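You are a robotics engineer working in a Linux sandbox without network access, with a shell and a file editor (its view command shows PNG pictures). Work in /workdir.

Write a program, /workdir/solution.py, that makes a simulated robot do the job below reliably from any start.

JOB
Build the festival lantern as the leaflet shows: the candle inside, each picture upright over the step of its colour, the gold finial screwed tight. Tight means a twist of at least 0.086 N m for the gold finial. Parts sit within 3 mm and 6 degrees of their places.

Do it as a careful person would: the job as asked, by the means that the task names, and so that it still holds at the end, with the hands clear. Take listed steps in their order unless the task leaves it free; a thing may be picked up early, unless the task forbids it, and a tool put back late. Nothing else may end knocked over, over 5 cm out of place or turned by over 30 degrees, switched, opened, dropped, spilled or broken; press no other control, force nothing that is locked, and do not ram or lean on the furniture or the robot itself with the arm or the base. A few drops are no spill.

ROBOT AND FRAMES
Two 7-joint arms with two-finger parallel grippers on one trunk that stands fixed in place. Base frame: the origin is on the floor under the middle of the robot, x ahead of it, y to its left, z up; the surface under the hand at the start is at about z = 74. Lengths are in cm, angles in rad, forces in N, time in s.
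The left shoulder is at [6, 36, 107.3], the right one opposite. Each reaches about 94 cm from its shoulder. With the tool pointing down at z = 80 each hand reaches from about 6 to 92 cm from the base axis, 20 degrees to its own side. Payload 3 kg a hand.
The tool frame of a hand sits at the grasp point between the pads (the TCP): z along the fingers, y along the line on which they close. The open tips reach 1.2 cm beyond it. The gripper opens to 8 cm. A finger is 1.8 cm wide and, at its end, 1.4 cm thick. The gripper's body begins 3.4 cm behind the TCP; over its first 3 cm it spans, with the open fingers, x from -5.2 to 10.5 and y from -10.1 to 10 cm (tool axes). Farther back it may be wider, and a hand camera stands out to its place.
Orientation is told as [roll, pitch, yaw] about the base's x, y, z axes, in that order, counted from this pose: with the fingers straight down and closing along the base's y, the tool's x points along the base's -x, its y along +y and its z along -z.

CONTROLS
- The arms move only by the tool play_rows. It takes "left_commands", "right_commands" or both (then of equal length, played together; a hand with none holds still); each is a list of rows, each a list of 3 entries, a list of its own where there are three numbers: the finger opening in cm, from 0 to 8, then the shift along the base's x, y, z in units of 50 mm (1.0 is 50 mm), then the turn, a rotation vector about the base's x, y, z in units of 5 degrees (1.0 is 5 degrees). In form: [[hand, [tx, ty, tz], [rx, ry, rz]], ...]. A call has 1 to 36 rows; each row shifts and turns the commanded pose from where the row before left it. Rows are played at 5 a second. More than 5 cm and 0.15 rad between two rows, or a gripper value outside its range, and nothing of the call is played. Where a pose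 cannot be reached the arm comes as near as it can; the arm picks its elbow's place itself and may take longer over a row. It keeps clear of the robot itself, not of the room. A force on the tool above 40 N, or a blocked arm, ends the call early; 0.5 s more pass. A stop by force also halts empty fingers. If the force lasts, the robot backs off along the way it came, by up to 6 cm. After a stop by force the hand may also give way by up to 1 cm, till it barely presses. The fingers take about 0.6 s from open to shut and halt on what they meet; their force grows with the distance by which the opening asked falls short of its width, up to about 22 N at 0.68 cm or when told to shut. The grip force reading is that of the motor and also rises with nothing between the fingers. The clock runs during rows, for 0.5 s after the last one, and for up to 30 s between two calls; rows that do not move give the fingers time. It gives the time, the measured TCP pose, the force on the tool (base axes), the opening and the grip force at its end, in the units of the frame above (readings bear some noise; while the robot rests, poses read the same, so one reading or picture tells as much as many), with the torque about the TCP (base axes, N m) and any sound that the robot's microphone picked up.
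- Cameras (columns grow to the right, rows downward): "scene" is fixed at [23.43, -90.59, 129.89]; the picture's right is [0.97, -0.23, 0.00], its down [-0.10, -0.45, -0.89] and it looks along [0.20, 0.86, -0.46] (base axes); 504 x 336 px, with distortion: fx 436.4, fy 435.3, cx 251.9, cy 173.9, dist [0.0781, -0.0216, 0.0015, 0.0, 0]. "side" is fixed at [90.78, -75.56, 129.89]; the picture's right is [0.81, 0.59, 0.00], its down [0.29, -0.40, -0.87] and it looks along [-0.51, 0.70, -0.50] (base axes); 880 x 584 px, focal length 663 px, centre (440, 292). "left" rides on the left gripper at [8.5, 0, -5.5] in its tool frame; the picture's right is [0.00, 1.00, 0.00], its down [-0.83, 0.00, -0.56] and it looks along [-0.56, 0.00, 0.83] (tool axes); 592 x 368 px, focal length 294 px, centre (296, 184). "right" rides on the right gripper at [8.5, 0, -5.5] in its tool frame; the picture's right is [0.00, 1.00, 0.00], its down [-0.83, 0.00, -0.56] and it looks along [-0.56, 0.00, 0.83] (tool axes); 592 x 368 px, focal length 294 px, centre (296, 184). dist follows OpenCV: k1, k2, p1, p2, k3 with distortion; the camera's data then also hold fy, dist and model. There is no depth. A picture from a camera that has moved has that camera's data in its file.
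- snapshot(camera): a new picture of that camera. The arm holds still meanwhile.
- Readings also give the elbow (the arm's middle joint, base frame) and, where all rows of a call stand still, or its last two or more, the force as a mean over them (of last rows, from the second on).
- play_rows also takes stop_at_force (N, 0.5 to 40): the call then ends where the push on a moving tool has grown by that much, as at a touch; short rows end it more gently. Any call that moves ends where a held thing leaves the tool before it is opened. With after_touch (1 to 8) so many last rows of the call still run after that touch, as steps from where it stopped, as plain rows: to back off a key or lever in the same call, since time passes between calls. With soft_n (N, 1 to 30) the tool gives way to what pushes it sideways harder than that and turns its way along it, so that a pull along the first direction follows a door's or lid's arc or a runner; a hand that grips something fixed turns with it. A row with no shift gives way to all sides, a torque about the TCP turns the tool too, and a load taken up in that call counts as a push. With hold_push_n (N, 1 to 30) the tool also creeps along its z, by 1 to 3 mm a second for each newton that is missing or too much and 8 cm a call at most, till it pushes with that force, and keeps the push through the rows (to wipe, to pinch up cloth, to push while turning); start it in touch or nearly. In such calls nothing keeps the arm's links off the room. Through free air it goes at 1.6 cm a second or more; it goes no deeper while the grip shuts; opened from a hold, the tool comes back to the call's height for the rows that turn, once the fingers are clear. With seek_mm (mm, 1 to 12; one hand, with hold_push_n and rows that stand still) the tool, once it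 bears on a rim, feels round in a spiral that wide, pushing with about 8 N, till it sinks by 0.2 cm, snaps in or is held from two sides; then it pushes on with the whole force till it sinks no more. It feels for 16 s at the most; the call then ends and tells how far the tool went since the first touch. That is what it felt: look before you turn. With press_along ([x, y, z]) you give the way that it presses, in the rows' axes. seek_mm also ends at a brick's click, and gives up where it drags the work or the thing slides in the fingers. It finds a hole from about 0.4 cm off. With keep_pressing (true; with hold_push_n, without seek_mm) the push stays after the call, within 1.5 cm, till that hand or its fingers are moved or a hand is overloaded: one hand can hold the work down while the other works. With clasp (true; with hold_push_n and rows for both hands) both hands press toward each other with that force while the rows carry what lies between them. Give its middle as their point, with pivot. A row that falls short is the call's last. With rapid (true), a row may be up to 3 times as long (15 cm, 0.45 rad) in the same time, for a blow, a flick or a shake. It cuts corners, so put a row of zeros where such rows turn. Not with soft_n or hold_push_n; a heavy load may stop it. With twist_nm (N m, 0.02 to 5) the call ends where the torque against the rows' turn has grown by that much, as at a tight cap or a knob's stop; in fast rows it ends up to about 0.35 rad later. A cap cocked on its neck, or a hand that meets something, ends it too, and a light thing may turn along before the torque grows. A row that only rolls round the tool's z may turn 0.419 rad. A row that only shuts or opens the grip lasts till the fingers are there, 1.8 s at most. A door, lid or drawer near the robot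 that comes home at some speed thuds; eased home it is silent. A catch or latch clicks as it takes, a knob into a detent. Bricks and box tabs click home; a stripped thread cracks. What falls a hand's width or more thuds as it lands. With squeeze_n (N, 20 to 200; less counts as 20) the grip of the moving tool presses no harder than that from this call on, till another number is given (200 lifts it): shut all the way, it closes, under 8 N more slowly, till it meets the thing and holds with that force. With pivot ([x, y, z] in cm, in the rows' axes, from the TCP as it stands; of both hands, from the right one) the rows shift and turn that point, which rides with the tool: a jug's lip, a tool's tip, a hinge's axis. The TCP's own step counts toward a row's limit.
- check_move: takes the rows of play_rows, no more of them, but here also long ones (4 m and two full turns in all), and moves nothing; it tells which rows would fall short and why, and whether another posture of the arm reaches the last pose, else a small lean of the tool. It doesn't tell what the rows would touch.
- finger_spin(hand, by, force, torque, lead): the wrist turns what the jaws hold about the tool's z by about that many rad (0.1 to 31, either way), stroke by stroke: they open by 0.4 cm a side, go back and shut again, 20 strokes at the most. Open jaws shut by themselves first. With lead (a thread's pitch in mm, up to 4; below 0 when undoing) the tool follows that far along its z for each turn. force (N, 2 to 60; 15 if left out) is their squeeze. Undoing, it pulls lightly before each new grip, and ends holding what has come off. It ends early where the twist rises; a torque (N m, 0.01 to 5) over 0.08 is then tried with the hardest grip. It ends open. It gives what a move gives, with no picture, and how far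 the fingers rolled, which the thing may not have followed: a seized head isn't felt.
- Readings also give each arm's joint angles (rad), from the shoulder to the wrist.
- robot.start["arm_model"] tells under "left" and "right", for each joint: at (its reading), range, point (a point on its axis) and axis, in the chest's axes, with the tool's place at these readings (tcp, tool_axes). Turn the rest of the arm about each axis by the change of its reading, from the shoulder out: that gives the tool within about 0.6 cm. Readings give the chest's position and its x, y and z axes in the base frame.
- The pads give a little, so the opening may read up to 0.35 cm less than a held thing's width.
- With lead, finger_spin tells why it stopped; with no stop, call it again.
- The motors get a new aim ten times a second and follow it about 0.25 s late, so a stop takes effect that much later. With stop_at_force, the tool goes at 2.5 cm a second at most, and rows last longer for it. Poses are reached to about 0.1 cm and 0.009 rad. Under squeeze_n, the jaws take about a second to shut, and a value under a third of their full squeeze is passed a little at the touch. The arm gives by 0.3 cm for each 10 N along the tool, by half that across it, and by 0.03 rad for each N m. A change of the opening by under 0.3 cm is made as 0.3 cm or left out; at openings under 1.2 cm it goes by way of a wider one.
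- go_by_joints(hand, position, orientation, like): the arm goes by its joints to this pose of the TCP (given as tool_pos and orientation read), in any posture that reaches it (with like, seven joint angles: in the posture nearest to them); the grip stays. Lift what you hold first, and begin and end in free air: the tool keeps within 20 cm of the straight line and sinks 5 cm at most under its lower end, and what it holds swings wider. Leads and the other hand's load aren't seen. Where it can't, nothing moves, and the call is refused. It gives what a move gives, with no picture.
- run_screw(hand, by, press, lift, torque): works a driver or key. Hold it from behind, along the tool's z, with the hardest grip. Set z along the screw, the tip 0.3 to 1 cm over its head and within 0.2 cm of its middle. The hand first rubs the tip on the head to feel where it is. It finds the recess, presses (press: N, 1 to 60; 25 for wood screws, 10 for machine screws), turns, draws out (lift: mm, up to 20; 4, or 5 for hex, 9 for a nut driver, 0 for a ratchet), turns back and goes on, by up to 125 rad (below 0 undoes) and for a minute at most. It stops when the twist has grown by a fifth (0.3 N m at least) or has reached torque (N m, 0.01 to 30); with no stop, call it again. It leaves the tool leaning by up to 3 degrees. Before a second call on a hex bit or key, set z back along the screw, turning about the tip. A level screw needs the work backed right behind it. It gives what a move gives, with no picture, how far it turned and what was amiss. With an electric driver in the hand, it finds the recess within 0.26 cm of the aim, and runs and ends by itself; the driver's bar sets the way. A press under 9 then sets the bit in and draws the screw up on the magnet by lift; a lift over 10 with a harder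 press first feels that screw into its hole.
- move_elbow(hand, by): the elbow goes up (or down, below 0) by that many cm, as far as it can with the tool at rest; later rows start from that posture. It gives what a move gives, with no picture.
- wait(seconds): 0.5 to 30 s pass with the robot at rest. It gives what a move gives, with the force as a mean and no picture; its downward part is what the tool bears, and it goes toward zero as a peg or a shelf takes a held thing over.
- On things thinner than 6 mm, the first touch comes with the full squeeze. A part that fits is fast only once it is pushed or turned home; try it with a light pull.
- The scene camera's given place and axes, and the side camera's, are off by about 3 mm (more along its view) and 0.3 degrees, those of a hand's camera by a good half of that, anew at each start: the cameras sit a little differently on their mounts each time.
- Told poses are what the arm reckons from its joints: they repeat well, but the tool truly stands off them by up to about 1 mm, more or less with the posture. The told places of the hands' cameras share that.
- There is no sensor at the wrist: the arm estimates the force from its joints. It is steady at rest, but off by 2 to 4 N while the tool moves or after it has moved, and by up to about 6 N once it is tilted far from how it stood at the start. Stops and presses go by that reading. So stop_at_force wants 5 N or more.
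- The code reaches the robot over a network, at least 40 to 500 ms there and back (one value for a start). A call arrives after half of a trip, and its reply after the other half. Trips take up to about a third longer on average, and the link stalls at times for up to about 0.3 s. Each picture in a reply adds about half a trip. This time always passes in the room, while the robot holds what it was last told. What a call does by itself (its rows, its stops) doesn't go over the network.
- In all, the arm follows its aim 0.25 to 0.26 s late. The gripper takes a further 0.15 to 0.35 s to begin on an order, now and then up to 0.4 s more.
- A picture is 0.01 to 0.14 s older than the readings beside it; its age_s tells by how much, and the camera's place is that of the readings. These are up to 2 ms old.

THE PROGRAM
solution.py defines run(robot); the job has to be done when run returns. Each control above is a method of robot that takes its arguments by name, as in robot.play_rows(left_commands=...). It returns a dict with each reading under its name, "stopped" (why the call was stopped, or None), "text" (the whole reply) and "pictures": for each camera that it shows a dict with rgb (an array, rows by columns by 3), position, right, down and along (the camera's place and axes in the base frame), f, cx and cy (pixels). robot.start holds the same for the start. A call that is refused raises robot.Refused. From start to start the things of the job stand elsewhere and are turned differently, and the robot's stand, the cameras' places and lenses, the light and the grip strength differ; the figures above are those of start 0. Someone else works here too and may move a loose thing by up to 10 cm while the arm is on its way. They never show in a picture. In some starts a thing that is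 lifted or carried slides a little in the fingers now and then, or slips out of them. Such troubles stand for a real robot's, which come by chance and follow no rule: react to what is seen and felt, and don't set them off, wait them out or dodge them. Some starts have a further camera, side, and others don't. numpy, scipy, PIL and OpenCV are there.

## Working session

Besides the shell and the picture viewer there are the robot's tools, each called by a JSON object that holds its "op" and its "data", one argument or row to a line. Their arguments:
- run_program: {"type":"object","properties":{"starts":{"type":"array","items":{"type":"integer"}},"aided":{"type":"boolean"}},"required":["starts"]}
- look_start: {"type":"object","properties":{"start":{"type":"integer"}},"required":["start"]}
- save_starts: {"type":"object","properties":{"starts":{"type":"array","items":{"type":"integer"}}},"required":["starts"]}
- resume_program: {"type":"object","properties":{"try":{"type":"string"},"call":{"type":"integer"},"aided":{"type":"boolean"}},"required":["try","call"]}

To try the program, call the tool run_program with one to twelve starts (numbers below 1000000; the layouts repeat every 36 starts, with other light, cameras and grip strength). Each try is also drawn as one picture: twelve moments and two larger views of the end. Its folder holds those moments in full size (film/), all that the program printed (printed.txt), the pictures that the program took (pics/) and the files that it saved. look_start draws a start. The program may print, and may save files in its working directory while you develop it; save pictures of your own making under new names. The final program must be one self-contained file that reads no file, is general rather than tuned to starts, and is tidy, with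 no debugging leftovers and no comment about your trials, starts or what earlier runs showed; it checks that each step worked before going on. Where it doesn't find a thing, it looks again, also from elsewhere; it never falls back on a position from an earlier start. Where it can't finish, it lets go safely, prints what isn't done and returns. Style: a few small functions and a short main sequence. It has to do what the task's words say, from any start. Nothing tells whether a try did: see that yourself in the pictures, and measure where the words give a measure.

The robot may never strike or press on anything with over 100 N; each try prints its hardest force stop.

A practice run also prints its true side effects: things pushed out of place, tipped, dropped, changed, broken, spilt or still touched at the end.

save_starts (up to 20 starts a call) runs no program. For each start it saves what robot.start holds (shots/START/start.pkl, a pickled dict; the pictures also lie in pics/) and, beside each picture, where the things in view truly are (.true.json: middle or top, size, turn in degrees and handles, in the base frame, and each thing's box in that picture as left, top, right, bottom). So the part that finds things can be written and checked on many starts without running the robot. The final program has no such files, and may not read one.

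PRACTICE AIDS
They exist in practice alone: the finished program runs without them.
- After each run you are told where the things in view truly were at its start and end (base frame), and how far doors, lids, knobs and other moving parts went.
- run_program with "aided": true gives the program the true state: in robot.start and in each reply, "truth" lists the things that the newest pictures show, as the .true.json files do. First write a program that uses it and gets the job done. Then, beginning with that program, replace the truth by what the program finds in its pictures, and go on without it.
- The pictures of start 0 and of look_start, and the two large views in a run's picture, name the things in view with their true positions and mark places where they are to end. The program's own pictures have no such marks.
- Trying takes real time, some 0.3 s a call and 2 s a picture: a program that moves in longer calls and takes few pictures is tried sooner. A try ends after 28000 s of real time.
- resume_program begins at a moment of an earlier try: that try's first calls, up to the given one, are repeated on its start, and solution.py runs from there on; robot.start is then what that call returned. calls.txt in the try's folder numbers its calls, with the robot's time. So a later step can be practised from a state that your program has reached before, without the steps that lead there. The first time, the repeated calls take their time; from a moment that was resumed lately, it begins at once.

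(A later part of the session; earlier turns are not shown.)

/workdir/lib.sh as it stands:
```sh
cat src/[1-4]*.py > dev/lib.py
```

```bash
cd /workdir; cat src/3_arm.py; ls runs/074_start90/pics | grep png | sed -n 50,90p | tr '\n' ' '; cat runs/074_start90/printed.txt | head -30
```

```text
# ---------------------------------------------------------------- moving

UPPER_ARM, FOREARM = 32.7, 39.3
CRANK = 0.21  # between the forearm's axis and the line from the elbow to the wrist


class Arm:
    """One arm with its gripper and camera."""

    def __init__(self, robot, side):
        self.robot, self.side, self.readings = robot, side, robot.start
        self.sign = 1 if side == 'left' else -1
        self.model = robot.start['arm_model'][side]
        self.chest = pose(robot.start['chest position'], turn_of(np.transpose(robot.start['chest axes'])))
        self.shoulder = put(self.chest, self.model['point'][1])
        self.opening = 8.0
        self.correction = np.eye(4)  # from the camera's told pose to its true one
        self.load = self.source = None  # the part in the fingers, and where it was taken
        self.grasp = self.hold = None  # the tool's pose in its frame as meant, and its pose in the tool's as seen
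        self.pinch = 0  # the gap of the fingers on it

    def read(self, name):
        return np.array(self.readings[f'{self.side}_{name}'])

    def tool(self):
        turn = Rotation.from_euler('xyz', self.read('orientation')).as_rotvec()
        return pose(self.read('tool_pos'), turn) @ DOWN

    def coordinates(self, tool):
        """Gives position, lean and yaw, the yaw unwound as the wrist can take it."""
        lean, yaw = lean_and_yaw(tool @ DOWN)
        easy = self.easy_yaw(tool[:3, 3])
        return np.r_[tool[:3, 3], lean, easy + wrap(yaw - easy)]

    def easy_yaw(self, point):
        x, y, _ = point - self.shoulder
        return np.arctan2(y, x) - self.sign * np.pi / 4

    def tool_at(self, angles):
        frame, model = self.chest, self.model
        for point, axis, angle in zip(np.array(model['point']), np.array(model['axis']), angles - model['at']):
            turned = pose(turn=axis * angle)
            frame = frame @ pose(point - put(turned, point)) @ turned
        return frame @ pose(model['tcp'], turn_of(np.transpose(model['tool_axes'])))

    def posture(self, tool):
        """Gives the joint angles that reach a pose with the elbow straight up."""
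        def errors(angles):
            miss = inv(tool) @ self.tool_at(angles)
            return np.r_[miss[:3, 3], 30 * turn_of(miss), 3 * angles[2]]

        x, y, _ = tool[:3, 3] - self.shoulder
        first, limits = -self.sign * np.arctan2(y, x), np.transpose(self.model['range'])
        guess = np.clip((first, 0, 0, 2, 0, 1.1, first + self.sign * self.coordinates(tool)[6]), *limits)
        return least_squares(errors, guess, bounds=limits, ftol=1e-4).x

    def waypoints(self, path, step, turn_step=0.12):
        frames = [path[0]]
        for a, b in zip(map(self.coordinates, path), map(self.coordinates, path[1:])):
            turn = norm(b[3:6] - a[3:6]) + abs(b[6] - a[6])
            count = int(np.ceil(max(norm(b[:3] - a[:3]) / step, turn / turn_step, 1e-6)))
            frames += [pose(c[:3], c[3:6]) @ spin(c[6]) @ DOWN for c in np.linspace(a, b, count + 1)[1:]]
        return frames

    def rows(self, path, *steps):
        frames = self.waypoints(path, *steps)
        return [[self.opening, list((b - a)[:3, 3] / 5), list(np.degrees(turn_of(b @ inv(a))) / 5)]
                for a, b in zip(frames, frames[1:])]

    def strain(self, tool):
        """Rates how awkward a pose is for the arm; above about 15 it is hardly in reach."""
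        stretch = norm(self.wrist(tool) - self.shoulder)
        twist = self.coordinates(tool)[6] - self.easy_yaw(tool[:3, 3])
        excess = ((stretch - 62) / 2.2, (28 - stretch) / 3, (22 - stretch) * 2, (twist / 1.5) ** 2,
                  tilt_of(tool @ DOWN) / 0.4, (-self.sign * (tool[1, 3] + 3) - 4) / 8)
        return (np.maximum(excess, 0) ** 2).sum()

    def wrist(self, tool):
        """Gives the middle of the wrist, which stands off the tool's axis toward the shoulder."""
        flange = put(tool, (0, 0, -20.7))
        aside = np.cross(np.cross(tool[:3, 2], self.shoulder - flange), tool[:3, 2])
        return flange + 8.8 * aside / norm(aside)

    def may_flip(self, tool):
        """Tells whether the hand leans while it is so nearly in line with the forearm that the wrist may flip over."""
        way = self.wrist(tool) - self.shoulder
        stretch, heading = norm(way), way[:2] / norm(way[:2])
        corner = np.arccos(np.clip((stretch ** 2 + FOREARM ** 2 - UPPER_ARM ** 2) / (2 * stretch * FOREARM), -1, 1))
        bend = np.arctan2(-tool[2, 2], tool[:2, 2] @ heading) - (corner + CRANK - np.arcsin(way[2] / stretch))
        return bend < 0.25 and tilt_of(tool @ DOWN) > 0.1

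    def note(self, readings):
        """Keeps new readings, and makes sure that what was held is still there."""
        self.readings = readings
        if self.load and (self.read('finger_gap') < 0.4 * self.pinch or 'left the tool' in str(readings['stopped'])):
            part, self.load = self.load, None
            part.pose = self.tool() @ self.hold
            raise Setback(f'the {part.name} left the fingers')

    def play(self, rows, **options):
        """Plays the rows and tells whether they ran to their end."""
        for k in range(0, len(rows), 36):
            self.note(self.robot.play_rows(**{f'{self.side}_commands': rows[k:k + 36]}, **options))
            if self.readings['stopped']:
                return False
        return True

    def move(self, *path, step=4.0, start=None, **options):
        return self.play(self.rows([self.tool() if start is None else start, *path], step), **options)

    def can_follow(self, *path):
        rows = self.rows([self.tool(), *path], 30, 0.7)
        return 'short' not in self.robot.check_move(**{f'{self.side}_commands': rows})['text']

    def swing(self, tool):
        """Goes by the joints to a pose, with the elbow straight up and the wrist bent its usual way."""
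        orientation = Rotation.from_matrix((tool @ DOWN)[:3, :3]).as_euler('xyz')
        with suppress(self.robot.Refused):
            self.note(self.robot.go_by_joints(hand=self.side, position=tool[:3, 3].tolist(),
                                              orientation=orientation.tolist(), like=self.posture(tool).tolist()))

    def straighten(self):
        """Brings the elbow back up, with the tool in its place, if it has drifted out to the side."""
        across = np.cross(self.wrist(self.tool()) - self.shoulder, (0, 0, 1))
        if abs((self.read('elbow') - self.shoulder) @ across) > 5 * norm(across) and not self.flipped():
            self.swing(self.tool())

    def flipped(self):
        return abs(self.read('joint angles')[4]) > 2

    def unwind(self):
        """Turns a wrist that has flipped over back, high above the table."""
        if self.flipped():
            self.move(at_height(self.tool(), 113))
            self.swing(pose((46, 20 * self.sign, 115)) @ DOWN)

    def grip(self, opening):
        self.opening = opening
        self.play([[opening, [0, 0, 0], [0, 0, 0]]] * 2)

    def press(self):
        self.play([[self.opening, [0, 0, 0], [0, 0, 0]]] * 8, hold_push_n=10, press_along=[0, 0, -1])

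    def drag(self, *path):
        """Presses the fingertips on something and slides it along a level path, feeling for it anew now and then."""
        for k in range(0, len(path) - 1, 3):
            self.move(up(-0.6) @ path[k], step=0.2, stop_at_force=6)
            sunk = up((self.tool() - path[k])[2, 3] - 0.35)
            if not self.move(*(sunk @ tool for tool in path[k:k + 4]), step=0.3, stop_at_force=22):
                break
        self.move(up(4) @ self.tool(), step=1)

    def trace(self, start, path):
        """Goes gently through openings and poses, and tells whether nothing was in the way."""
        rows = []
        for opening, tool in path:
            self.opening = opening
            rows += self.rows([start, tool], 0.45)
            start = tool
        return self.play(rows, stop_at_force=25)

    def screw(self, twist):
        """Turns what stands between the fingers clockwise, stroke by stroke; gives why it stopped, if it did."""
        self.readings = self.robot.finger_spin(hand=self.side, by=25, force=15, torque=twist, lead=1)
        return self.readings['stopped']

    def look(self):
        picture = self.robot.snapshot(camera=self.side)['pictures'][self.side]
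        return View(picture, float(self.read('finger_gap')), self.correction)

    def calibrate(self):
        self.correction = find_correction(self.look(), float(self.read('finger_gap')))


def at_height(tool, height):
    return up(max(height - tool[2, 3], 0)) @ tool


def camera_at(point, yaw, slant):
    """Gives the tool pose that puts the camera at point, its view slant off the vertical."""
    tool = spin(yaw) @ pitch(np.arcsin(-MOUNT[0, 2]) - slant) @ DOWN
    return pose(point - tool[:3, :3] @ MOUNT[:3, 3]) @ tool


def hand_boxes(opening):
    """Gives boxes (lowest and highest corner) that hold the hand, in the tool's frame; a narrow gap counts as solid."""
    half, inner = opening / 2, opening / 2 * (opening > 2.5)
    return np.array([[(-1, inner, -1), (1, half + 1.45, 1.2)], [(-1, -half - 1.45, -1), (1, -inner, 1.2)],
                     [(-1.2, inner, -3.4), (1.2, half + 2.7, -1)], [(-1.2, -half - 2.7, -3.4), (1.2, -inner, -1)],
                     [(-3.1, -10.2, -12), (3.1, 10.2, -3.4)], [(-5.2, -1.8, -12), (10.5, 1.8, -3.5)],
                     [(-7, -7, -32), (7, 7, -12)]])


class Room:
    """What a hand has to keep clear of: points on the edges of things, and balls (x, y, z, radius) for the rest."""

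    def __init__(self, board, things, arms, wall):
        self.board = board
        self.points = np.vstack([put(thing.pose, thing.shape.wire) for thing in (board, *things)])
        feet = [(*arm.shoulder[:2], z, 7.5) for arm in arms for z in np.linspace(TABLE, arm.shoulder[2], 9)]
        self.balls = np.array([(50, wall + 9998, 90, 10000), *feet])

    def floor(self, points):
        """Gives the height of the board or the table under each point."""
        over = abs(put(inv(self.board.pose), points)) < self.board.shape.high
        return np.where(over[..., 0] & over[..., 1], BOARD, TABLE)

    def on_board(self, tool):
        """Tells whether the tips of the shut fingers are over the board."""
        return self.floor(put(tool, 1.2 - 2.4 * CUBE)).min() == BOARD

    def headroom(self, arm, tool, boxes):
        """Gives the least distance from the wrist and from boxes that ride on the tool to the things and the floor."""
        corners, wrist = put(tool, np.where(CUBE[:, None], boxes[:, 1], boxes[:, 0])), arm.wrist(tool)
        near = self.points[((self.points > corners.min((0, 1)) - 2) & (self.points < corners.max((0, 1)) + 8)).all(1)]
        return min(distances(put(inv(tool), near), boxes).min(initial=9), (corners[..., 2] - self.floor(corners)).min(),
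                   norm(near - wrist, axis=1).min(initial=wrist[2] - BOARD) - 7.5)

    def effort(self, arm, tools, opening):
        """Rates how awkward and how cramped these poses are; infinite if one of them won't do."""
        strain, boxes, gap = max(map(arm.strain, tools)), hand_boxes(opening), np.inf
        for tool in tools:
            if strain > 25 or gap < 0.2:
                break
            to_balls = distances(put(inv(tool), self.balls[:, :3]), boxes) - self.balls[:, 3]
            gap = min(gap, self.headroom(arm, tool, boxes), to_balls.min())
        return np.inf if strain > 25 or gap < 0.2 else strain + 4 * max(1.2 - gap, 0)


CUBE = np.array(list(product((False, True), repeat=3)))


def distances(points, boxes):
    """Gives the distance from each point to the nearest of the boxes."""
    outside = np.maximum(np.maximum(boxes[:, :1] - points, points - boxes[:, 1:]), 0)
    return np.sqrt(np.einsum('bpk,bpk->bp', outside, outside).min(0))
159_right.png 162_right.png 166_right.png 170_right.png 173_right.png 175_right.png 179_right.png 181_right.png 186_right.png 189_right.png 191_right.png 196_right.png 199_right.png 204_left.png 206_left.png 210_right.png 212_right.png 215_right.png 217_right.png 220_left.png 222_left.png 226_right.png 228_right.png 231_right.png 233_right.png 236_left.png 238_left.png 242_right.png 244_right.png 246_right.png 249_right.png 252_left.png 254_left.png 258_right.png 260_right.png 262_right.png 264_right.png 268_left.png 270_left.png 273_right.png 275_right.png Setback: the orange panel left the fingers.
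Setback: no hand can take the post.
Setback: no hand can take the post.
Setback: no hand can take the post.
Setback: no hand can take the post.
Setback: no hand can take the post.
Setback: the fingers do not get round the post.
Setback: no hand can take the post.
Setback: no hand can take the post.
Setback: no hand can take the post.
Setback: no hand can take the post.
Setback: no hand can take the post.
Not done: these parts are not in their places: post, orange panel, blue panel, yellow panel, top frame, large roof, small roof, finial.
Not done: the finial is not tight.
```

```bash
cd /workdir; ls runs/074_start90/pics | grep png | tr '\n' ' '; cat dev/pv.py; cat res2.sh; cat dev/t_r4.py; cat dev/dbg.py | head -120
```

```text
000_left.png 000_right.png 000_scene.png 000_side.png 001_left.png 003_right.png 008_left.png 010_left.png 014_right.png 017_right.png 022_left.png 025_left.png 030_left.png 032_left.png 036_left.png 039_left.png 042_left.png 048_left.png 052_left.png 054_left.png 060_left.png 062_left.png 065_left.png 069_left.png 071_left.png 076_left.png 080_left.png 082_left.png 087_left.png 089_left.png 093_left.png 097_left.png 099_left.png 104_left.png 107_left.png 110_left.png 115_left.png 118_left.png 122_left.png 124_left.png 129_left.png 132_left.png 134_left.png 139_left.png 142_left.png 146_left.png 148_left.png 150_left.png 155_left.png 159_right.png 162_right.png 166_right.png 170_right.png 173_right.png 175_right.png 179_right.png 181_right.png 186_right.png 189_right.png 191_right.png 196_right.png 199_right.png 204_left.png 206_left.png 210_right.png 212_right.png 215_right.png 217_right.png 220_left.png 222_left.png 226_right.png 228_right.png 231_right.png 233_right.png 236_left.png 238_left.png 242_right.png 244_right.png 246_right.png 249_right.png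 252_left.png 254_left.png 258_right.png 260_right.png 262_right.png 264_right.png 268_left.png 270_left.png 273_right.png 275_right.png 278_right.png 280_right.png 283_left.png 285_left.png 288_right.png 290_right.png 294_right.png 296_right.png 301_left.png 304_left.png 310_left.png 312_left.png 314_left.png 316_left.png 320_left.png 322_left.png 325_right.png 328_right.png 330_right.png 332_right.png 336_left.png 339_left.png 342_right.png 344_right.png 347_right.png 349_right.png 353_left.png 355_left.png 358_right.png 360_right.png 362_right.png 364_right.png 368_left.png 370_left.png 373_right.png 375_right.png 377_right.png 379_right.png 383_left.png 385_left.png 388_right.png 390_right.png 392_right.png 394_right.png # pv.py run n[:x0,y0,x1,y1] ...: montage of saved views
import sys,glob,pickle,cv2,numpy as np
d=sorted(glob.glob(f'runs/{sys.argv[1]}*'))[0]; ims=[]; fs=sorted(glob.glob(d+'/v*.pkl'))
for a in sys.argv[2:]:
    n,_,c=a.partition(':'); f=min(fs,key=lambda f:abs(int(f[-8:-4])-int(n))); im=np.array(pickle.load(open(f,'rb'))[0]['rgb'])
    if c: x0,y0,x1,y1=map(int,c.split(',')); im=im[y0:y1,x0:x1]
    im=cv2.resize(im,(592,368),interpolation=cv2.INTER_CUBIC); cv2.putText(im,f[-8:-4],(5,20),0,.7,(255,0,0),2); ims.append(im)
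if len(ims)%2: ims.append(ims[0]*0)
cv2.imwrite('dev/a.png',np.vstack([np.hstack(ims[k:k+2]) for k in range(0,len(ims),2)])[...,::-1])
# res2.sh "x,y,yawdeg" "seated indices" "astray indices" [tail]: dev program that resumes a clean run
sh lib.sh
cat src/[1-4]*.py dev/dbg.py > solution.py
python - "$1" "$2" "$3" >> solution.py <<'PY'
import sys,base64,pickle
print(f"_PL=({sys.argv[1]}); _SE=[{sys.argv[2]}]; _AS=[{sys.argv[3]}]")
print(f"_AM={base64.b64encode(pickle.dumps(pickle.load(open('shots/0/start.pkl','rb'))['arm_model']))!r}")
PY
cat dev/hd2.py ${4:-dev/t_res.py} >> solution.py
# resume, and stop once the astray part is in its seat
_run=run
def run(robot):
    global Job,TRIES
    TRIES=4
    job=_resume(robot); job.get_ready=lambda:None; J=Job; Job=lambda r:job
    due=job.due; job.due=lambda:[] if all(job.parts[k].seated for k in _AS) else due()
    job.tighten=lambda f:None
    _guard(lambda:_run(robot))


# ---- development only
import pickle as _pk, time as _tm, functools as _ft
np.set_printoptions(precision=3,suppress=True,linewidth=200)
_N=[0]; _pic=[0]
import builtins as _bi
def print(*a,**k):
    with open('log.txt','a') as f: _bi.print(*a,file=f)
    if not str(a[0]).startswith(('   [','[','===')): _bi.print(*a)
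class _Rob:
    def __init__(s,r): s._r=r; s.start=r.start; s.Refused=r.Refused
    def __getattr__(s,n):
        f=getattr(s._r,n)
        def g(**k):
            r=f(**k); _N[0]+=1
            if n=='check_move' and 'short' in r['text']: print(f'   [{_N[0]}] check:',r['text'][:150])
            if r.get('stopped'): print(f'   [{_N[0]}] STOP',r['stopped'][:90],[(r.get(h+'_wrist_force'),r.get(h+'_tool_pos')) for h in('left','right') if h+'_commands' in k],r.get('sound'))
            if n=='go_by_joints': print(f'   [{_N[0]}] swing',k['hand'],r[k['hand']+'_elbow'],'moved',round(norm(np.array(k['position'])-r[k['hand']+'_tool_pos']),2))
            if n=='finger_spin' or 'twist_nm' in k or 'seek_mm' in k: print(f'[{_N[0]}]',n,r.get('stopped'),r.get('fingers rolled'),r.get('strokes'),[r.get(k['hand']+x) for x in('_tool_pos','_wrist_force')] if 'hand' in k else '')
            return r
        return g
def _tw(T): return np.r_[T[:3,3],turn_of(T)]
_fit=fit; _insearch=[0]; _shots={}
def fit(part,views,scene,spread,*a,**k):
    p0=part.pose; r=_fit(part,views,scene,spread,*a,**k)
    if not _insearch[0] and not np.array_equal(spread,GRIPPED): _told(part,views,scene,p0)
    return r
_mh=Job.measure_hold
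def _mh2(s,arm):
    v=_mh(s,arm); _told(arm.load,[v],s.scene(),v.tool@inv(arm.grasp),' (held)'); return v
Job.measure_hold=_mh2
def _told(part,views,scene,p0,tag=''):
    m,n=outline_match(part,views,scene); e=misses(views,[nearest_edges(v,part,scene,DETAIL[-1]) for v in views],part.pose)
    print(f'   [{_N[0]}] fit {part.name}{tag} d={_tw(inv(p0)@part.pose)} out={m:.2f}/{n} det={(abs(e)<.5).mean() if len(e) else 0:.2f}/{len(e)}'+_true(part))
    _keep(part,views,scene,p0)
def _keep(part,views,scene,p0):
    if part.name in('lantern','board'): return
    _shots.setdefault(_N[0],[]).append(dict(name=part.name,i=([_job.plinth]+_job.parts).index(part),before=p0,after=part.pose,poses=[p.pose for p in [_job.plinth]+_job.parts],views=[v.n for v in views],corr=[inv(v.told)@v.camera for v in views]))
_search=search
def search(part,views,scene,*a,**k):
    _insearch[0]=1; p0=part.pose; s=_search(part,views,scene,*a,**k); _insearch[0]=0
    print(f'   [{_N[0]}] search {part.name} {s:.2f} at {part.middle()} tilt {np.degrees(tilt_of(part.pose)):.1f} yaw {np.degrees(lean_and_yaw(part.pose)[1]):.1f}'+_true(part)); _keep(part,views,scene,p0); return s
_truth=[None]
def _true(part):
    th=_truth[0]
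    if not th: return ''
    if isinstance(th,dict): th=th.get('things',[])
    key={'top frame':'frame'}.get(part.name,part.name).replace(' panel',' picture')
    c=[t for t in th if key in t['name'] and 'centre' in t]
    if not c: return ''
    t=min(c,key=lambda t:norm(np.array(t['centre'])-part.middle()))
    return f" | err {(part.middle()-t['centre']).round(2)} yaw {np.degrees(wrap(lean_and_yaw(part.pose)[1]-np.radians(t['yaw']),QUARTER)):.1f} tilt {np.degrees(tilt_of(part.pose)):.1f}/{t['tilt']}"
_look=Arm.look; _views={}
def _look2(s):
    r=s.robot.snapshot(camera=s.side); p=r['pictures'][s.side]; v=View(p,float(s.read('finger_gap')),s.correction); v.n=_N[0]; p=dict(p,truth=r.get('truth')); _truth[0]=r.get('truth')
    _pk.dump((p,float(s.read('finger_gap'))),open(f'v{v.n:04d}.pkl','wb')); return v
Arm.look=_look2
def _log(cls,name,show):
    f=getattr(cls,name,None)
    if f is None: return
    def g(s,*a,**k):
        try: r=f(s,*a,**k)
        except Setback as e: print(f'[{_N[0]}] {name} SETBACK {e}'); raise
        t=show(s,r,*a)
        if t: print(f'[{_N[0]}] {name}',t)
        return r
    setattr(cls,name,g)
def _desc(a,T): c=a.coordinates(T); return f'{c[:3].round(1)} lean {np.degrees(norm(c[3:6])):.0f} yaw {np.degrees(c[6]):.0f} strain {a.strain(T):.1f}'
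_log(Job,'plan',lambda s,r,p,g,*a:f'{p.name}: none' if not r else f'{p.name}: {r[0].side} take {_desc(r[0],p.pose@r[1])} give {_desc(r[0],r[2]@r[1])}')
def _elb(a):
    c=np.cross(a.wrist(a.tool())-a.shoulder,(0,0,1)); return (a.read('elbow')-a.shoulder)@c/norm(c)
_cross=Job.cross
def _cross2(s,a,g):
    _cross(s,a,g); d=apart(a.tool(),g)
    if d[0]>0.4 or d[1]>0.03 or abs(_elb(a))>6: print(f'   [{_N[0]}] cross {a.side} short {d[0]:.2f} {d[1]:.2f} elbow {_elb(a):.1f} {a.read("elbow")} at {_desc(a,a.tool())}')
Job.cross=_cross2
def _posts():
    th=_truth[0] or []
    if isinstance(th,dict): th=th.get('things',[])
    return [t['tilt'] for t in th if 'post' in t['name']]
_log(Job,'find_grooves',lambda s,r,*a:f'posts {_posts()}')
_log(Arm,'calibrate',lambda a,r:f'{_tw(a.correction)}')
_log(Job,'pick',lambda s,r,a,*x:f"gap {a.read('finger_gap')} force {a.read('grip_force')}")
_log(Job,'line_up',lambda s,r,a,t:f"off {_tw(inv(s.seat_of(a.load)@t)@a.load.pose)} f {a.read('wrist_force')}")
_log(Job,'lower',lambda s,r,a,*x:f"left {r:.2f} f {a.read('wrist_force')} posts {_posts()}")
_log(Job,'check_seated',lambda s,r,a,p:f"{p.name} {_tw(inv(s.plinth.pose@p.seat)@p.pose)}")
_log(Job,'confirm',lambda s,r,a,p,h:f'{p.name} {_tw(inv(s.seat_of(p))@p.pose)}')
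_log(Job,'fell_home',lambda s,r,p:r and p.name)
_log(Job,'set_down',lambda s,r,a,p:'done')
_log(Job,'inspect',lambda s,r,p:f"{p.name} at {p.middle()} tilt {np.degrees(tilt_of(p.pose)):.0f} slope {np.degrees(np.arccos(abs(p.pose[2,1]))):.0f} board {_tw(s.board.pose)}"+_true(p))
_log(Job,'on_thread',lambda s,r,a:f'{r} f {a.read("wrist_force")}')
_dr=drift
def drift(a,b,h):
    r=_dr(a,b,h); print(f'[{_N[0]}] drift {r:.1f} for',(b.tool-a.tool)[:3,3]); return r
_log(Job,'find_surroundings',lambda s,r,v:f'leaflet {_tw(s.leaflet.pose)} wall {s.wall:.1f}')
_uw=Arm.unwind
def _uw2(a):
    if a.flipped(): print(f'[{_N[0]}] unwind',a.side,a.read('joint angles'),_desc(a,a.tool())); _uw(a); print(f'[{_N[0]}] unwound',a.read('joint angles'),_desc(a,a.tool()),a.read('wrist_force'))
Arm.unwind=_uw2
_log(Job,'scoop',lambda s,r,p:r and 'done')
_log(Job,'make_room',lambda s,r,p:f'{r}')
_log(Job,'clear_lane',lambda s,r,p,f,l:r and f'to {l[-1]}')
_log(Job,'retrieve',lambda s,r,p:_ckpt('shifted '+p.name))
_sc=scooping
def scooping(h,l,s,b,c):
    r=_sc(h,l,s,b,c)
    if c>1: print(f'[{_N[0]}] scooping length {l} slope {h[2,1]:.2f} across {h[:2,1]} z {r[0][1][2,3]*10:.1f}')
    return r
_tr=Arm.trace
def _tr2(a,s,p): print(f'[{_N[0]}] trace from z {s[2,3]*10:.1f} to {p[0][1][2,3]*10:.1f} f',a.read('wrist_force')); return _tr(a,s,p)
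Arm.trace=_tr2
_log(Job,'plough',lambda s,r,a,sd,p,q:f'{q.name} along {p.name}')
_log(Job,'lift',lambda s,r,a,p,g:f"gap {a.read('finger_gap')}" if p.lies() else '')
_log(Job,'drag',lambda s,r,p:f'{r} to {put(inv(s.board.pose),p.middle())}')
_log(Job,'tighten',lambda s,r,p:f'tight {_tw(inv(s.seat_of(p))@p.pose)}')
_log(Job,'survey',lambda s,r:_ckpt('survey'))
_log(Job,'install',lambda s,r,p:_ckpt(p.name))
def _ckpt(tag):
    _pk.dump(dict(n=_N[0],poses=[(p.pose,p.seated,p.home) for p in [_job.plinth]+_job.parts],board=_job.board.pose,leaflet=_job.leaflet.pose,wall=_job.wall,corr=[a.correction for a in _job.arms],op=[a.opening for a in _job.arms]),open(f'ck{_N[0]:04d}.pkl','wb')); print(f'=== checkpoint {_N[0]} {tag}')
```

```bash
cd /workdir; python - <<'E'
import cv2,numpy as np
ns=['179_right','181_right','186_right','189_right','191_right','196_right','199_right','210_right']
ims=[]
for n in ns:
    im=cv2.imread(f'runs/074_start90/pics/{n}.png'); cv2.putText(im,n,(5,20),0,.7,(0,0,255),2); ims.append(im)
cv2.imwrite('dev/a.png',np.vstack([np.hstack(ims[k:k+2]) for k in range(0,len(ims),2)]))
E
cat dev/hd2.py; sed -n 120,200p dev/dbg.py
```

```text
def _resume(robot):
    import base64
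    r=_Rob(robot); r.start=dict(robot.start); r.start.update({k:v for k,v in robot.wait(seconds=0.5).items() if k!='pictures'})
    if 'arm_model' not in r.start: r.start['arm_model']=_pk.loads(base64.b64decode(_AM))
    job=Job(r)
    for a in job.arms: a.move(at_height(a.tool(),110)); a.grip(8); a.calibrate()
    job.plinth.pose=pose((*_PL[:2],BOARD))@spin(np.radians(_PL[2]))
    for k in _SE: p=job.parts[k]; p.seated=True; p.pose=job.plinth.pose@p.seat; p.home=np.eye(4)
    for k in _AS: job.parts[k].home=np.eye(4)
    return job
    _pk.dump(dict(n=_N[0],poses=[(p.pose,p.seated,p.home) for p in [_job.plinth]+_job.parts],board=_job.board.pose,leaflet=_job.leaflet.pose,wall=_job.wall,corr=[a.correction for a in _job.arms],op=[a.opening for a in _job.arms]),open(f'ck{_N[0]:04d}.pkl','wb')); print(f'=== checkpoint {_N[0]} {tag}')
    _pk.dump(_shots,open('shots.pkl','wb'))
def _load(job,f):
    c=_pk.load(open(f,'rb')); _N[0]=c['n']; job.board.pose=c.get('board'); job.wall=c.get('wall',job.board.pose[1,3]+54); job.leaflet.pose=c.get('leaflet',job.board.pose@pose((22,22,-1.2)))
    for p,(a,b,st) in zip([job.plinth]+job.parts,c['poses']): p.pose,p.seated,p.home=a,b,st
    for a,x,o in zip(job.arms,c['corr'],c['op']): a.correction,a.opening=x,o
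_init=Job.__init__
def _init2(s,robot):
    global _job; _job=s; _init(s,robot)
Job.__init__=_init2
_catch=Exception
def _guard(f):
    import traceback
    try: f()
    except _catch as e: print('CRASH',repr(e)[:200],[(t.name,t.lineno) for t in traceback.extract_tb(e.__traceback__)][-4:])
    finally: _pk.dump(_shots,open('shots.pkl','wb'))
```

View /workdir/dev/a.png

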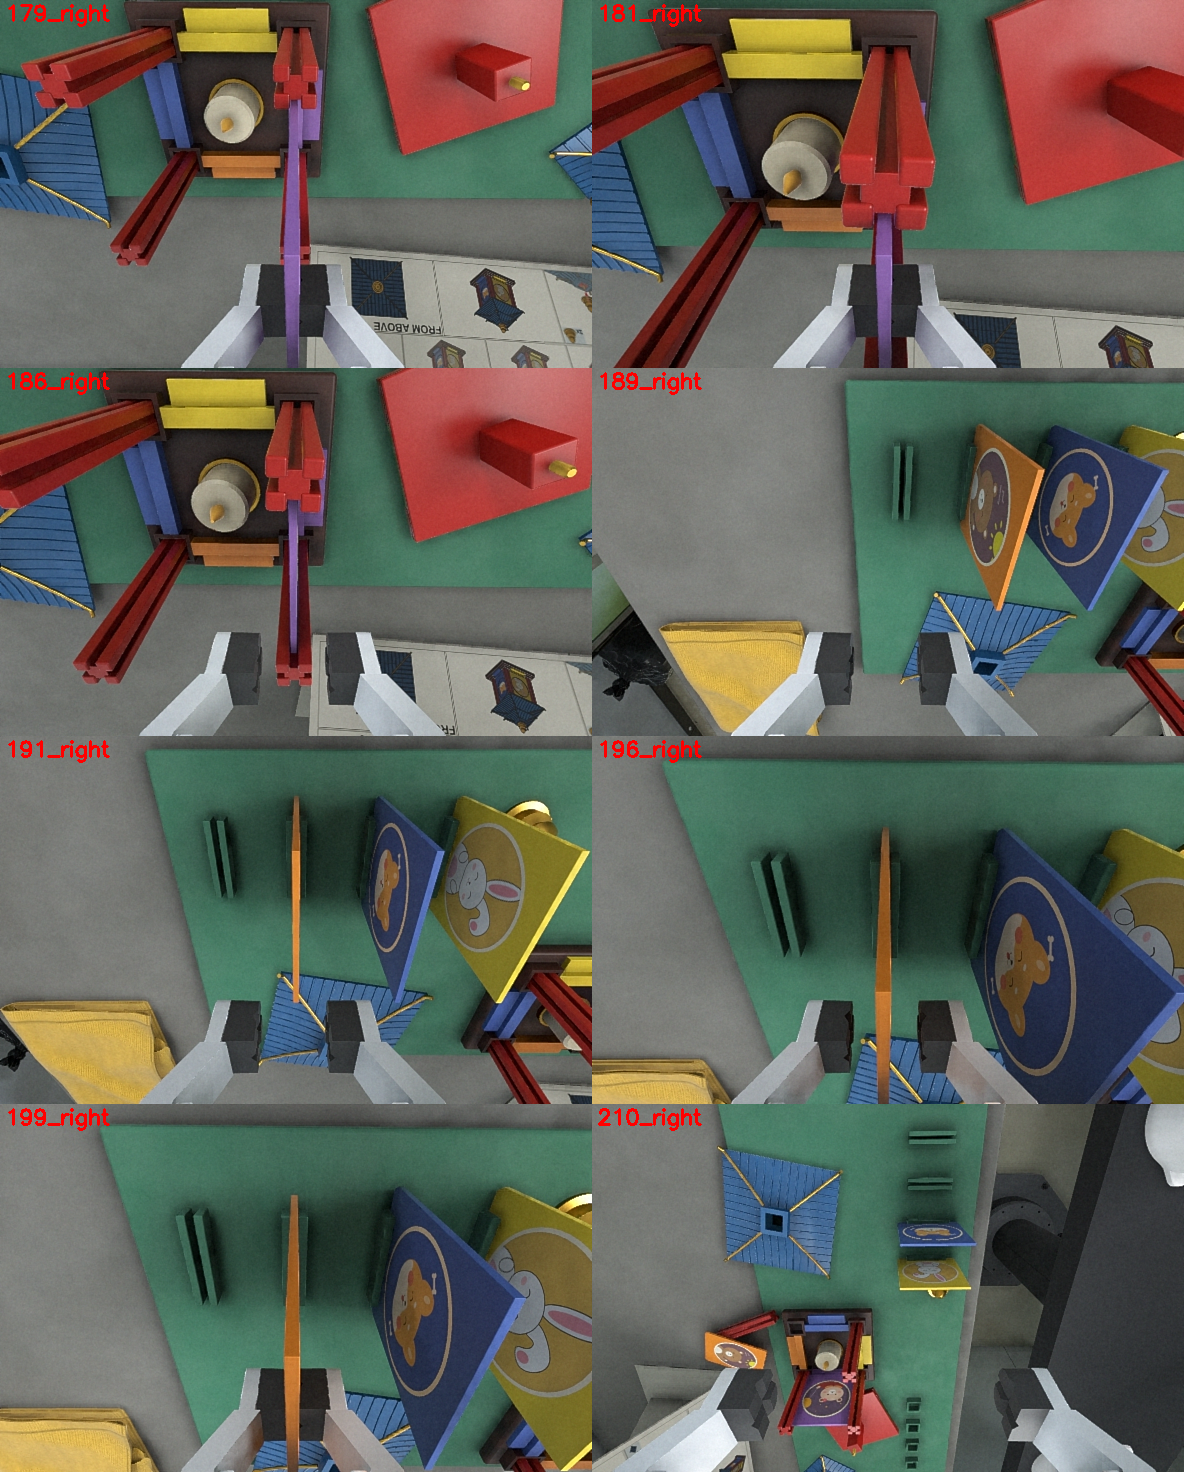

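```bash
cd /workdir; cat src/1_geometry.py
```

```text
"""Builds the festival lantern with two arms, guided by the cameras on the hands.

Lengths are in cm and angles in rad. A pose is a 4 x 4 matrix; a part's own
frame has its origin under its middle and z up.
"""
from collections import Counter
from contextlib import suppress
from copy import copy
from dataclasses import dataclass
from functools import cache
from itertools import cycle, pairwise, product, takewhile

import cv2
import numpy as np
from numpy.lib.stride_tricks import sliding_window_view
from numpy.linalg import inv, norm
from scipy.optimize import least_squares
from scipy.spatial import ConvexHull
from scipy.spatial.transform import Rotation

TABLE, BOARD, RACK = 74.0, 75.2, 76.7  # heights of their tops
QUARTER = np.pi / 2
ROUND = 12  # so many turns are tried for a round part


class Setback(Exception):
    """A step did not work out; the job may look again and retry."""


# ---------------------------------------------------------------- geometry

def pose(shift=(0, 0, 0), turn=(0, 0, 0)):
    result = np.eye(4)
    result[:3, :3] = Rotation.from_rotvec(np.array(turn, float)).as_matrix()
    result[:3, 3] = shift
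    return result


def spin(angle):
    return pose(turn=(0, 0, angle))


def pitch(angle):
    return pose(turn=(0, angle, 0))


def roll(angle):
    return pose(turn=(angle, 0, 0))


def up(height):
    return pose((0, 0, height))


def put(frame, points):
    return np.asarray(points) @ frame[:3, :3].T + frame[:3, 3]


def turn_of(frame):
    return Rotation.from_matrix(frame[:3, :3]).as_rotvec()


def tilt_of(frame):
    return np.arccos(np.clip(frame[2, 2], -1, 1))


def lean_and_yaw(frame):
    """Splits a rotation into a turn about the vertical and a lean after it."""
    hinge = np.cross((0, 0, 1), frame[:3, 2])
    lean = hinge / (norm(hinge) + 1e-12) * tilt_of(frame)
    level = pose(turn=-lean) @ frame
    return lean, np.arctan2(level[1, 0], level[0, 0])


def levelled(frame, height):
    return pose((*frame[:2, 3], height)) @ spin(lean_and_yaw(frame)[1])


def wrap(angle, period=2 * np.pi):
    return (angle + period / 2) % period - period / 2


def box(colour, xs, ys, zs):
    return [(colour, np.array(list(product(xs, ys, zs)), float))]


def lathe(colour, *profile, sides=24):
    angles = (np.arange(sides) + 0.5) * 2 * np.pi / sides
    return [(colour, np.array([(r * np.cos(a), r * np.sin(a), z)
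                               for r, z in profile for a in angles]))]


def pyramid(colour, *profile):
    return lathe(colour, *[(half * np.sqrt(2), z) for half, z in profile], sides=4)


def moved(frame, solids):
    return [(colour, put(frame, corners)) for colour, corners in solids]


def around(solids, count=4):
    return sum((moved(spin(k * 2 * np.pi / count), solids) for k in range(count)), [])


def tube(colour, inner, outer, zs):
    return around(box(colour, (inner, outer), (-outer, outer), zs))


def edges_of(hull):
    """Gives the ends of each edge of a convex solid and the normals of the faces that meet there."""
    for i, neighbours in enumerate(hull.neighbors):
        for j in neighbours[neighbours > i]:
            a, b = hull.equations[[i, j], :3]
            if a @ b < 0.9999:
                yield *hull.points[np.intersect1d(hull.simplices[i], hull.simplices[j])], a, b


class Shape:
    """Coloured convex solids with points along the edges of the sharp ones."""

    def __init__(self, sharp, rounded=(), fewest=1):
        self.sharp, self.rounded = sharp, rounded
        self.solids = solids = [*sharp, *rounded]
        hulls = [ConvexHull(corners) for _, corners in solids]
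        self.colours = np.array([colour for colour, _ in solids])
        self.planes = [np.unique(hull.equations.round(6), axis=0) for hull in hulls]
        self.corners = np.vstack([corners for _, corners in solids])
        self.low, self.high = self.corners.min(0), self.corners.max(0)
        self.middle = (self.low + self.high) / 2
        samples = [(*sample, hull.points.mean(0), [k] * 3)
                   for k, hull in enumerate(hulls[:len(sharp)]) for sample in self.along_edges(hull, fewest)]
        samples = np.array(samples)
        samples = samples[self.on_surface(samples)].transpose(1, 0, 2)
        self.points, self.tangents, self.face_a, self.face_b, self.centres, owners = samples
        self.hues = self.colours[owners[:, 0].astype(int)]
        wire = np.vstack([np.linspace(p, q, 2 + int(norm(q - p) / 0.7))
                          for hull in hulls for p, q, _, _ in edges_of(hull)])
        wire = wire[np.argsort(-wire[:, 2])]
        self.wire = wire[np.unique((wire / 0.5).round(), axis=0, return_index=True)[1]]

    @staticmethod
    def along_edges(hull, fewest):
        for p, q, a, b in edges_of(hull):
            count = max(fewest, round(5 * np.sqrt(norm(q - p))))
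            for k in range(count):
                yield p + (q - p) * (k + 0.5) / count, (q - p) / norm(q - p), a, b

    def on_surface(self, samples):
        """Tells which edge points are not on a seam between solids of one colour."""
        points, _, a, b, _, owners = samples.transpose(1, 0, 2)
        owners = owners[:, 0].astype(int)
        free = np.ones(len(points), bool)
        for k, planes in enumerate(self.planes):
            kin = (self.colours[owners] == self.colours[k]) & (owners != k)
            for way in (a + b, a - b, b - a):
                free &= ~kin | (((points + 0.01 * way) @ planes[:, :3].T + planes[:, 3]).max(1) > 0)
        return free

    def hides(self, eye, points, hues=None):
        """Tells which points lie behind the shape, or behind solids of their own hue."""
        rays = eye - points
        lengths = norm(rays, axis=1)
        off_line = norm(np.cross(rays, eye - self.middle), axis=1) / lengths
        near = off_line < norm(self.high - self.middle)
        hidden = np.zeros(len(points), bool)
        for colour, planes in zip(self.colours, self.planes):
            k = np.flatnonzero(near if hues is None else near & (hues == colour))
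            if len(k):
                rate = rays[k] @ planes[:, :3].T + 1e-12
                crossing = -(points[k] @ planes[:, :3].T + planes[:, 3] + 0.005) / rate
                enter = np.where(rate < 0, crossing, 0).max(1).clip(0)
                leave = np.where(rate > 0, crossing, 1).min(1).clip(None, 1)
                hidden[k] |= (leave - enter) * lengths[k] > 0.01
        return hidden

    def edges_facing(self, eye, creases):
        """Gives the points on the solids' outlines, and on their creases if asked."""
        rays = (eye - self.points) / norm(eye - self.points, axis=1, keepdims=True)
        a, b = (rays * self.face_a).sum(1), (rays * self.face_b).sum(1)
        sharp = (self.face_a * self.face_b).sum(1) < 0.85
        return np.flatnonzero((a * b < 0) | ((np.minimum(a, b) > 0.1) & sharp & creases))


# ---------------------------------------------------------------- the kit

SIDES = ('yellow', 'blue', 'orange', 'purple')  # the steps, anticlockwise from the plinth's -y
FLOOR, SILL, POST_LENGTH, EAVES, THICKNESS = 1.4, 2.4, 12.4, 14.3, 0.3
SLOTS = [pose((-10, -16 - 5.6 * k, 0)) for k in range(4)]  # of the panel rack, on the board
SOCKETS = [pose((-9, 14.5 + 6 * k, 0)) for k in range(4)]
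LEAFLET_LEAN = 0.73  # back for each cm up


def board_shape():
    slot, socket = around(box('green', (-3, 3), (0.25, 0.7), (0, 1.4)), 2), tube('green', 1.1, 1.4, (0, 1.1))
    racks = [moved(place, slot) for place in SLOTS] + [moved(place, socket) for place in SOCKETS]
    return Shape(sum(racks, box('green', (-17, 17), (-37, 37), (TABLE - BOARD, 0))))


def leaflet_shape():
    """Gives the leaflet's face, which leans back from its foot, with some room to spare in front of it."""
    face = np.array([(LEAFLET_LEAN * z, y, z) for y, z in product(np.linspace(-21, 21, 29), np.linspace(0, 27, 19))])
    shape = Shape([('paper', np.vstack([face, face - (0.8, 0, 0)]))])
    shape.wire = face - (0.8, 0, 0)
    return shape


def plinth_shape():
    sockets = around(moved(pose((5, 5, 0)), tube('brown', 1.065, 1.4, (FLOOR, SILL))))
    ring = around(box('gold', (2.055, 2.3), (-0.3, 0.3), (FLOOR, 1.9)), 24)
    steps = [moved(spin(k * QUARTER), box(colour, (-3.6, 3.6), (-5.6, -4.4), (FLOOR, SILL))
                   + box(colour, (-3, 3), (-7.1, -5.6), (FLOOR, 1.9)))
             for k, colour in enumerate(SIDES)]
    return Shape(sum(steps, sockets + ring), pyramid('brown', (7.5, 0), (7.5, FLOOR)))


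def post_shape():
    return Shape(pyramid('red', (0.5, 0), (0.5, POST_LENGTH))
                 + around(box('red', (0.225, 0.89), (0.225, 0.89), (0, POST_LENGTH))))


def panel_shape(colour):
    profile = ((4.15, 0), (4.4, 0.5), (4.4, 10.5))
    corners = [(side * x, face * THICKNESS / 2, z) for side, face, (x, z) in product((-1, 1), (-1, 1), profile)]
    shape = Shape([(colour, np.array(corners))], fewest=10)
    shape.wire = np.vstack([shape.wire, np.mgrid[-3.3:3.3:7j, :1, 1.2:9.3:8j].reshape(3, -1).T])
    return shape


def frame_shape():
    return Shape(around(box('red', (3.5, 6.5), (3.5, 6.5), (0, 0.75)))
                 + pyramid('red', (6.48, 0.8), (6.48, 1.28)) + pyramid('red', (1.08, 1.28), (1.08, 6.98))
                 + lathe('gold', (0.3, 6.98), (0.3, 8.1), sides=12),
                 around(box('gold', (6, 6.45), (-3.5, 3.5), (0, 0.75))))


def roof_shape(half, height):
    slopes = around([('blue', np.array([(x, side * x, z) for side in (-1, 1) for x, z in
                                        ((half - 0.6, 0.1), (1.75, 0.1), (1.75, height - 1.1))]))])
    return Shape(tube('blue', 1.15, half, (0, 0.35)) + tube('blue', 1.15, 1.8, (0.35, height)), slopes)


def candle_shape():
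    return Shape(lathe('cream', (1.8, 0), (1.9, 0.1), (1.9, 3.4), (1.7, 3.6))
                 + lathe('gold', (0.25, 3.6), (0.45, 4.2), (0.12, 5.35), sides=12))


def finial_shape():
    return Shape(lathe('gold', (1.7, 0), (1.7, 0.3)) + lathe('gold', (1.25, 0.3), (1.25, 1.3), (0.68, 1.75))
                 + lathe('gold', (0.66, 1.75), (0.87, 2.2), (0.72, 2.65), (0.15, 3.2)))


@dataclass(eq=False)
class Part:
    """A piece of the kit."""
    name: str
    shape: Shape
    turns: int = 1  # in how many turns about its axis it looks the same
    seat: np.ndarray = None  # its pose in the finished lantern, in the plinth's frame
    step: int = 0  # in the leaflet
    grip: float = 0  # the height at which the TCP holds it
    depth: float = 0  # how far it goes down from the first contact to its seat
    slide: float = 0  # the last bit of the way, which it slides by itself
    thread: float = 0  # the last bit of the way, which it is screwed down
    tilts: tuple = ()  # at which it may come to rest besides upright
    waists: tuple = ()  # the heights at which it may be taken when it lies
    racked: bool = False
    snug: bool = False  # it has to be pressed home
    covers: bool = False  # in the fingers it hides its seat from the camera
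    rests_on: tuple = ()
    pose: np.ndarray = None
    home: np.ndarray = None  # where it was first taken
    seated: bool = False

    def hides(self, eye, points, hues=None):
        back = inv(self.pose)
        return self.shape.hides(put(back, eye), put(back, points), hues)

    def corners(self):
        return put(self.pose, self.shape.corners)

    def middle(self):
        return put(self.pose, self.shape.middle)

    @property
    def thin(self):
        return self.name.endswith('panel')

    @property
    def ends(self):
        """Gives the turns that may put the part's ends one for the other without changing its looks much."""
        return [np.eye(4), up(self.shape.high[2]) @ pitch(np.pi)][:1 + self.racked]

    def lies(self):
        return tilt_of(self.pose) > 0.8 and (self.racked or self.turns == ROUND)

    def span(self, grasp):
        """Gives how far the fingers have to be open to get round the part."""
        x, y, z = put(inv(grasp), self.shape.wire).T
        return max(2 * abs(y[(abs(x) < 1.3) & (z < 1.2)]).max(initial=0), THICKNESS)

    def resting(self, stance, floor):
        """Gives the pose in which the part, turned as stance, rests on a floor with its middle over the origin."""
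        stance = stance @ pose(-self.shape.middle)
        return up(floor - put(stance, self.shape.corners)[:, 2].min()) @ stance


@cache
def joined(*parts):
    """Gives the shape that these parts make when they are in their seats."""
    return Shape(sum((moved(part.seat, part.shape.sharp) for part in parts), []),
                 sum((moved(part.seat, part.shape.rounded) for part in parts), []))


def make_kit():
    """Gives the board, the plinth and the other parts in the leaflet's order."""
    board = Part('board', board_shape())
    plinth = Part('plinth', plinth_shape(), seat=np.eye(4))
    candle = Part('candle', candle_shape(), ROUND, up(FLOOR), step=2, grip=2.8, depth=0.55, snug=True,
                  tilts=(0.45, QUARTER), waists=(1.9,))
    posts = [Part('post', post_shape(), 4, spin(k * QUARTER) @ pose((5, -5, FLOOR)), step=3, grip=11.5, depth=1.0,
                  tilts=(0.45, 0.9, 1.33, QUARTER), waists=(8.9, 10.8), racked=True) for k in range(4)]
    panels = [Part(f'{colour} panel', panel_shape(colour), 2, spin(k * QUARTER) @ pose((0, -5, SILL)),
                   step=5 - k // 2, grip=8.6, depth=11.4, tilts=(0.08, 0.28, 0.55, 1.0, 1.45), racked=True,
                   rests_on=(posts[k - 1], posts[k])) for k, colour in enumerate(SIDES)]
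    frame = Part('top frame', frame_shape(), 4, up(FLOOR + POST_LENGTH - 0.8), step=6, grip=6.0, depth=0.8,
                 tilts=(0.15, 0.5, 0.9), covers=True, rests_on=posts)
    large = Part('large roof', roof_shape(7.8, 3.0), 4, up(EAVES), step=7, grip=3.1, depth=6.9, slide=0.45,
                 tilts=(0.15, 0.5, 0.9), covers=True, rests_on=[frame])
    small = Part('small roof', roof_shape(4.6, 2.8), 4, up(EAVES + 3), step=8, grip=2.8, depth=3.9,
                 tilts=(0.2, 0.5, 0.9), covers=True, rests_on=[frame])
    finial = Part('finial', finial_shape(), ROUND, up(EAVES + 5.8), step=9, grip=1.7, depth=1.1, thread=0.5,
                  tilts=(0.45, 1.94), waists=(0.15,))
    yellow, blue, orange, purple = panels
    return board, plinth, [candle, *posts, purple, orange, blue, yellow, frame, large, small, finial]
```

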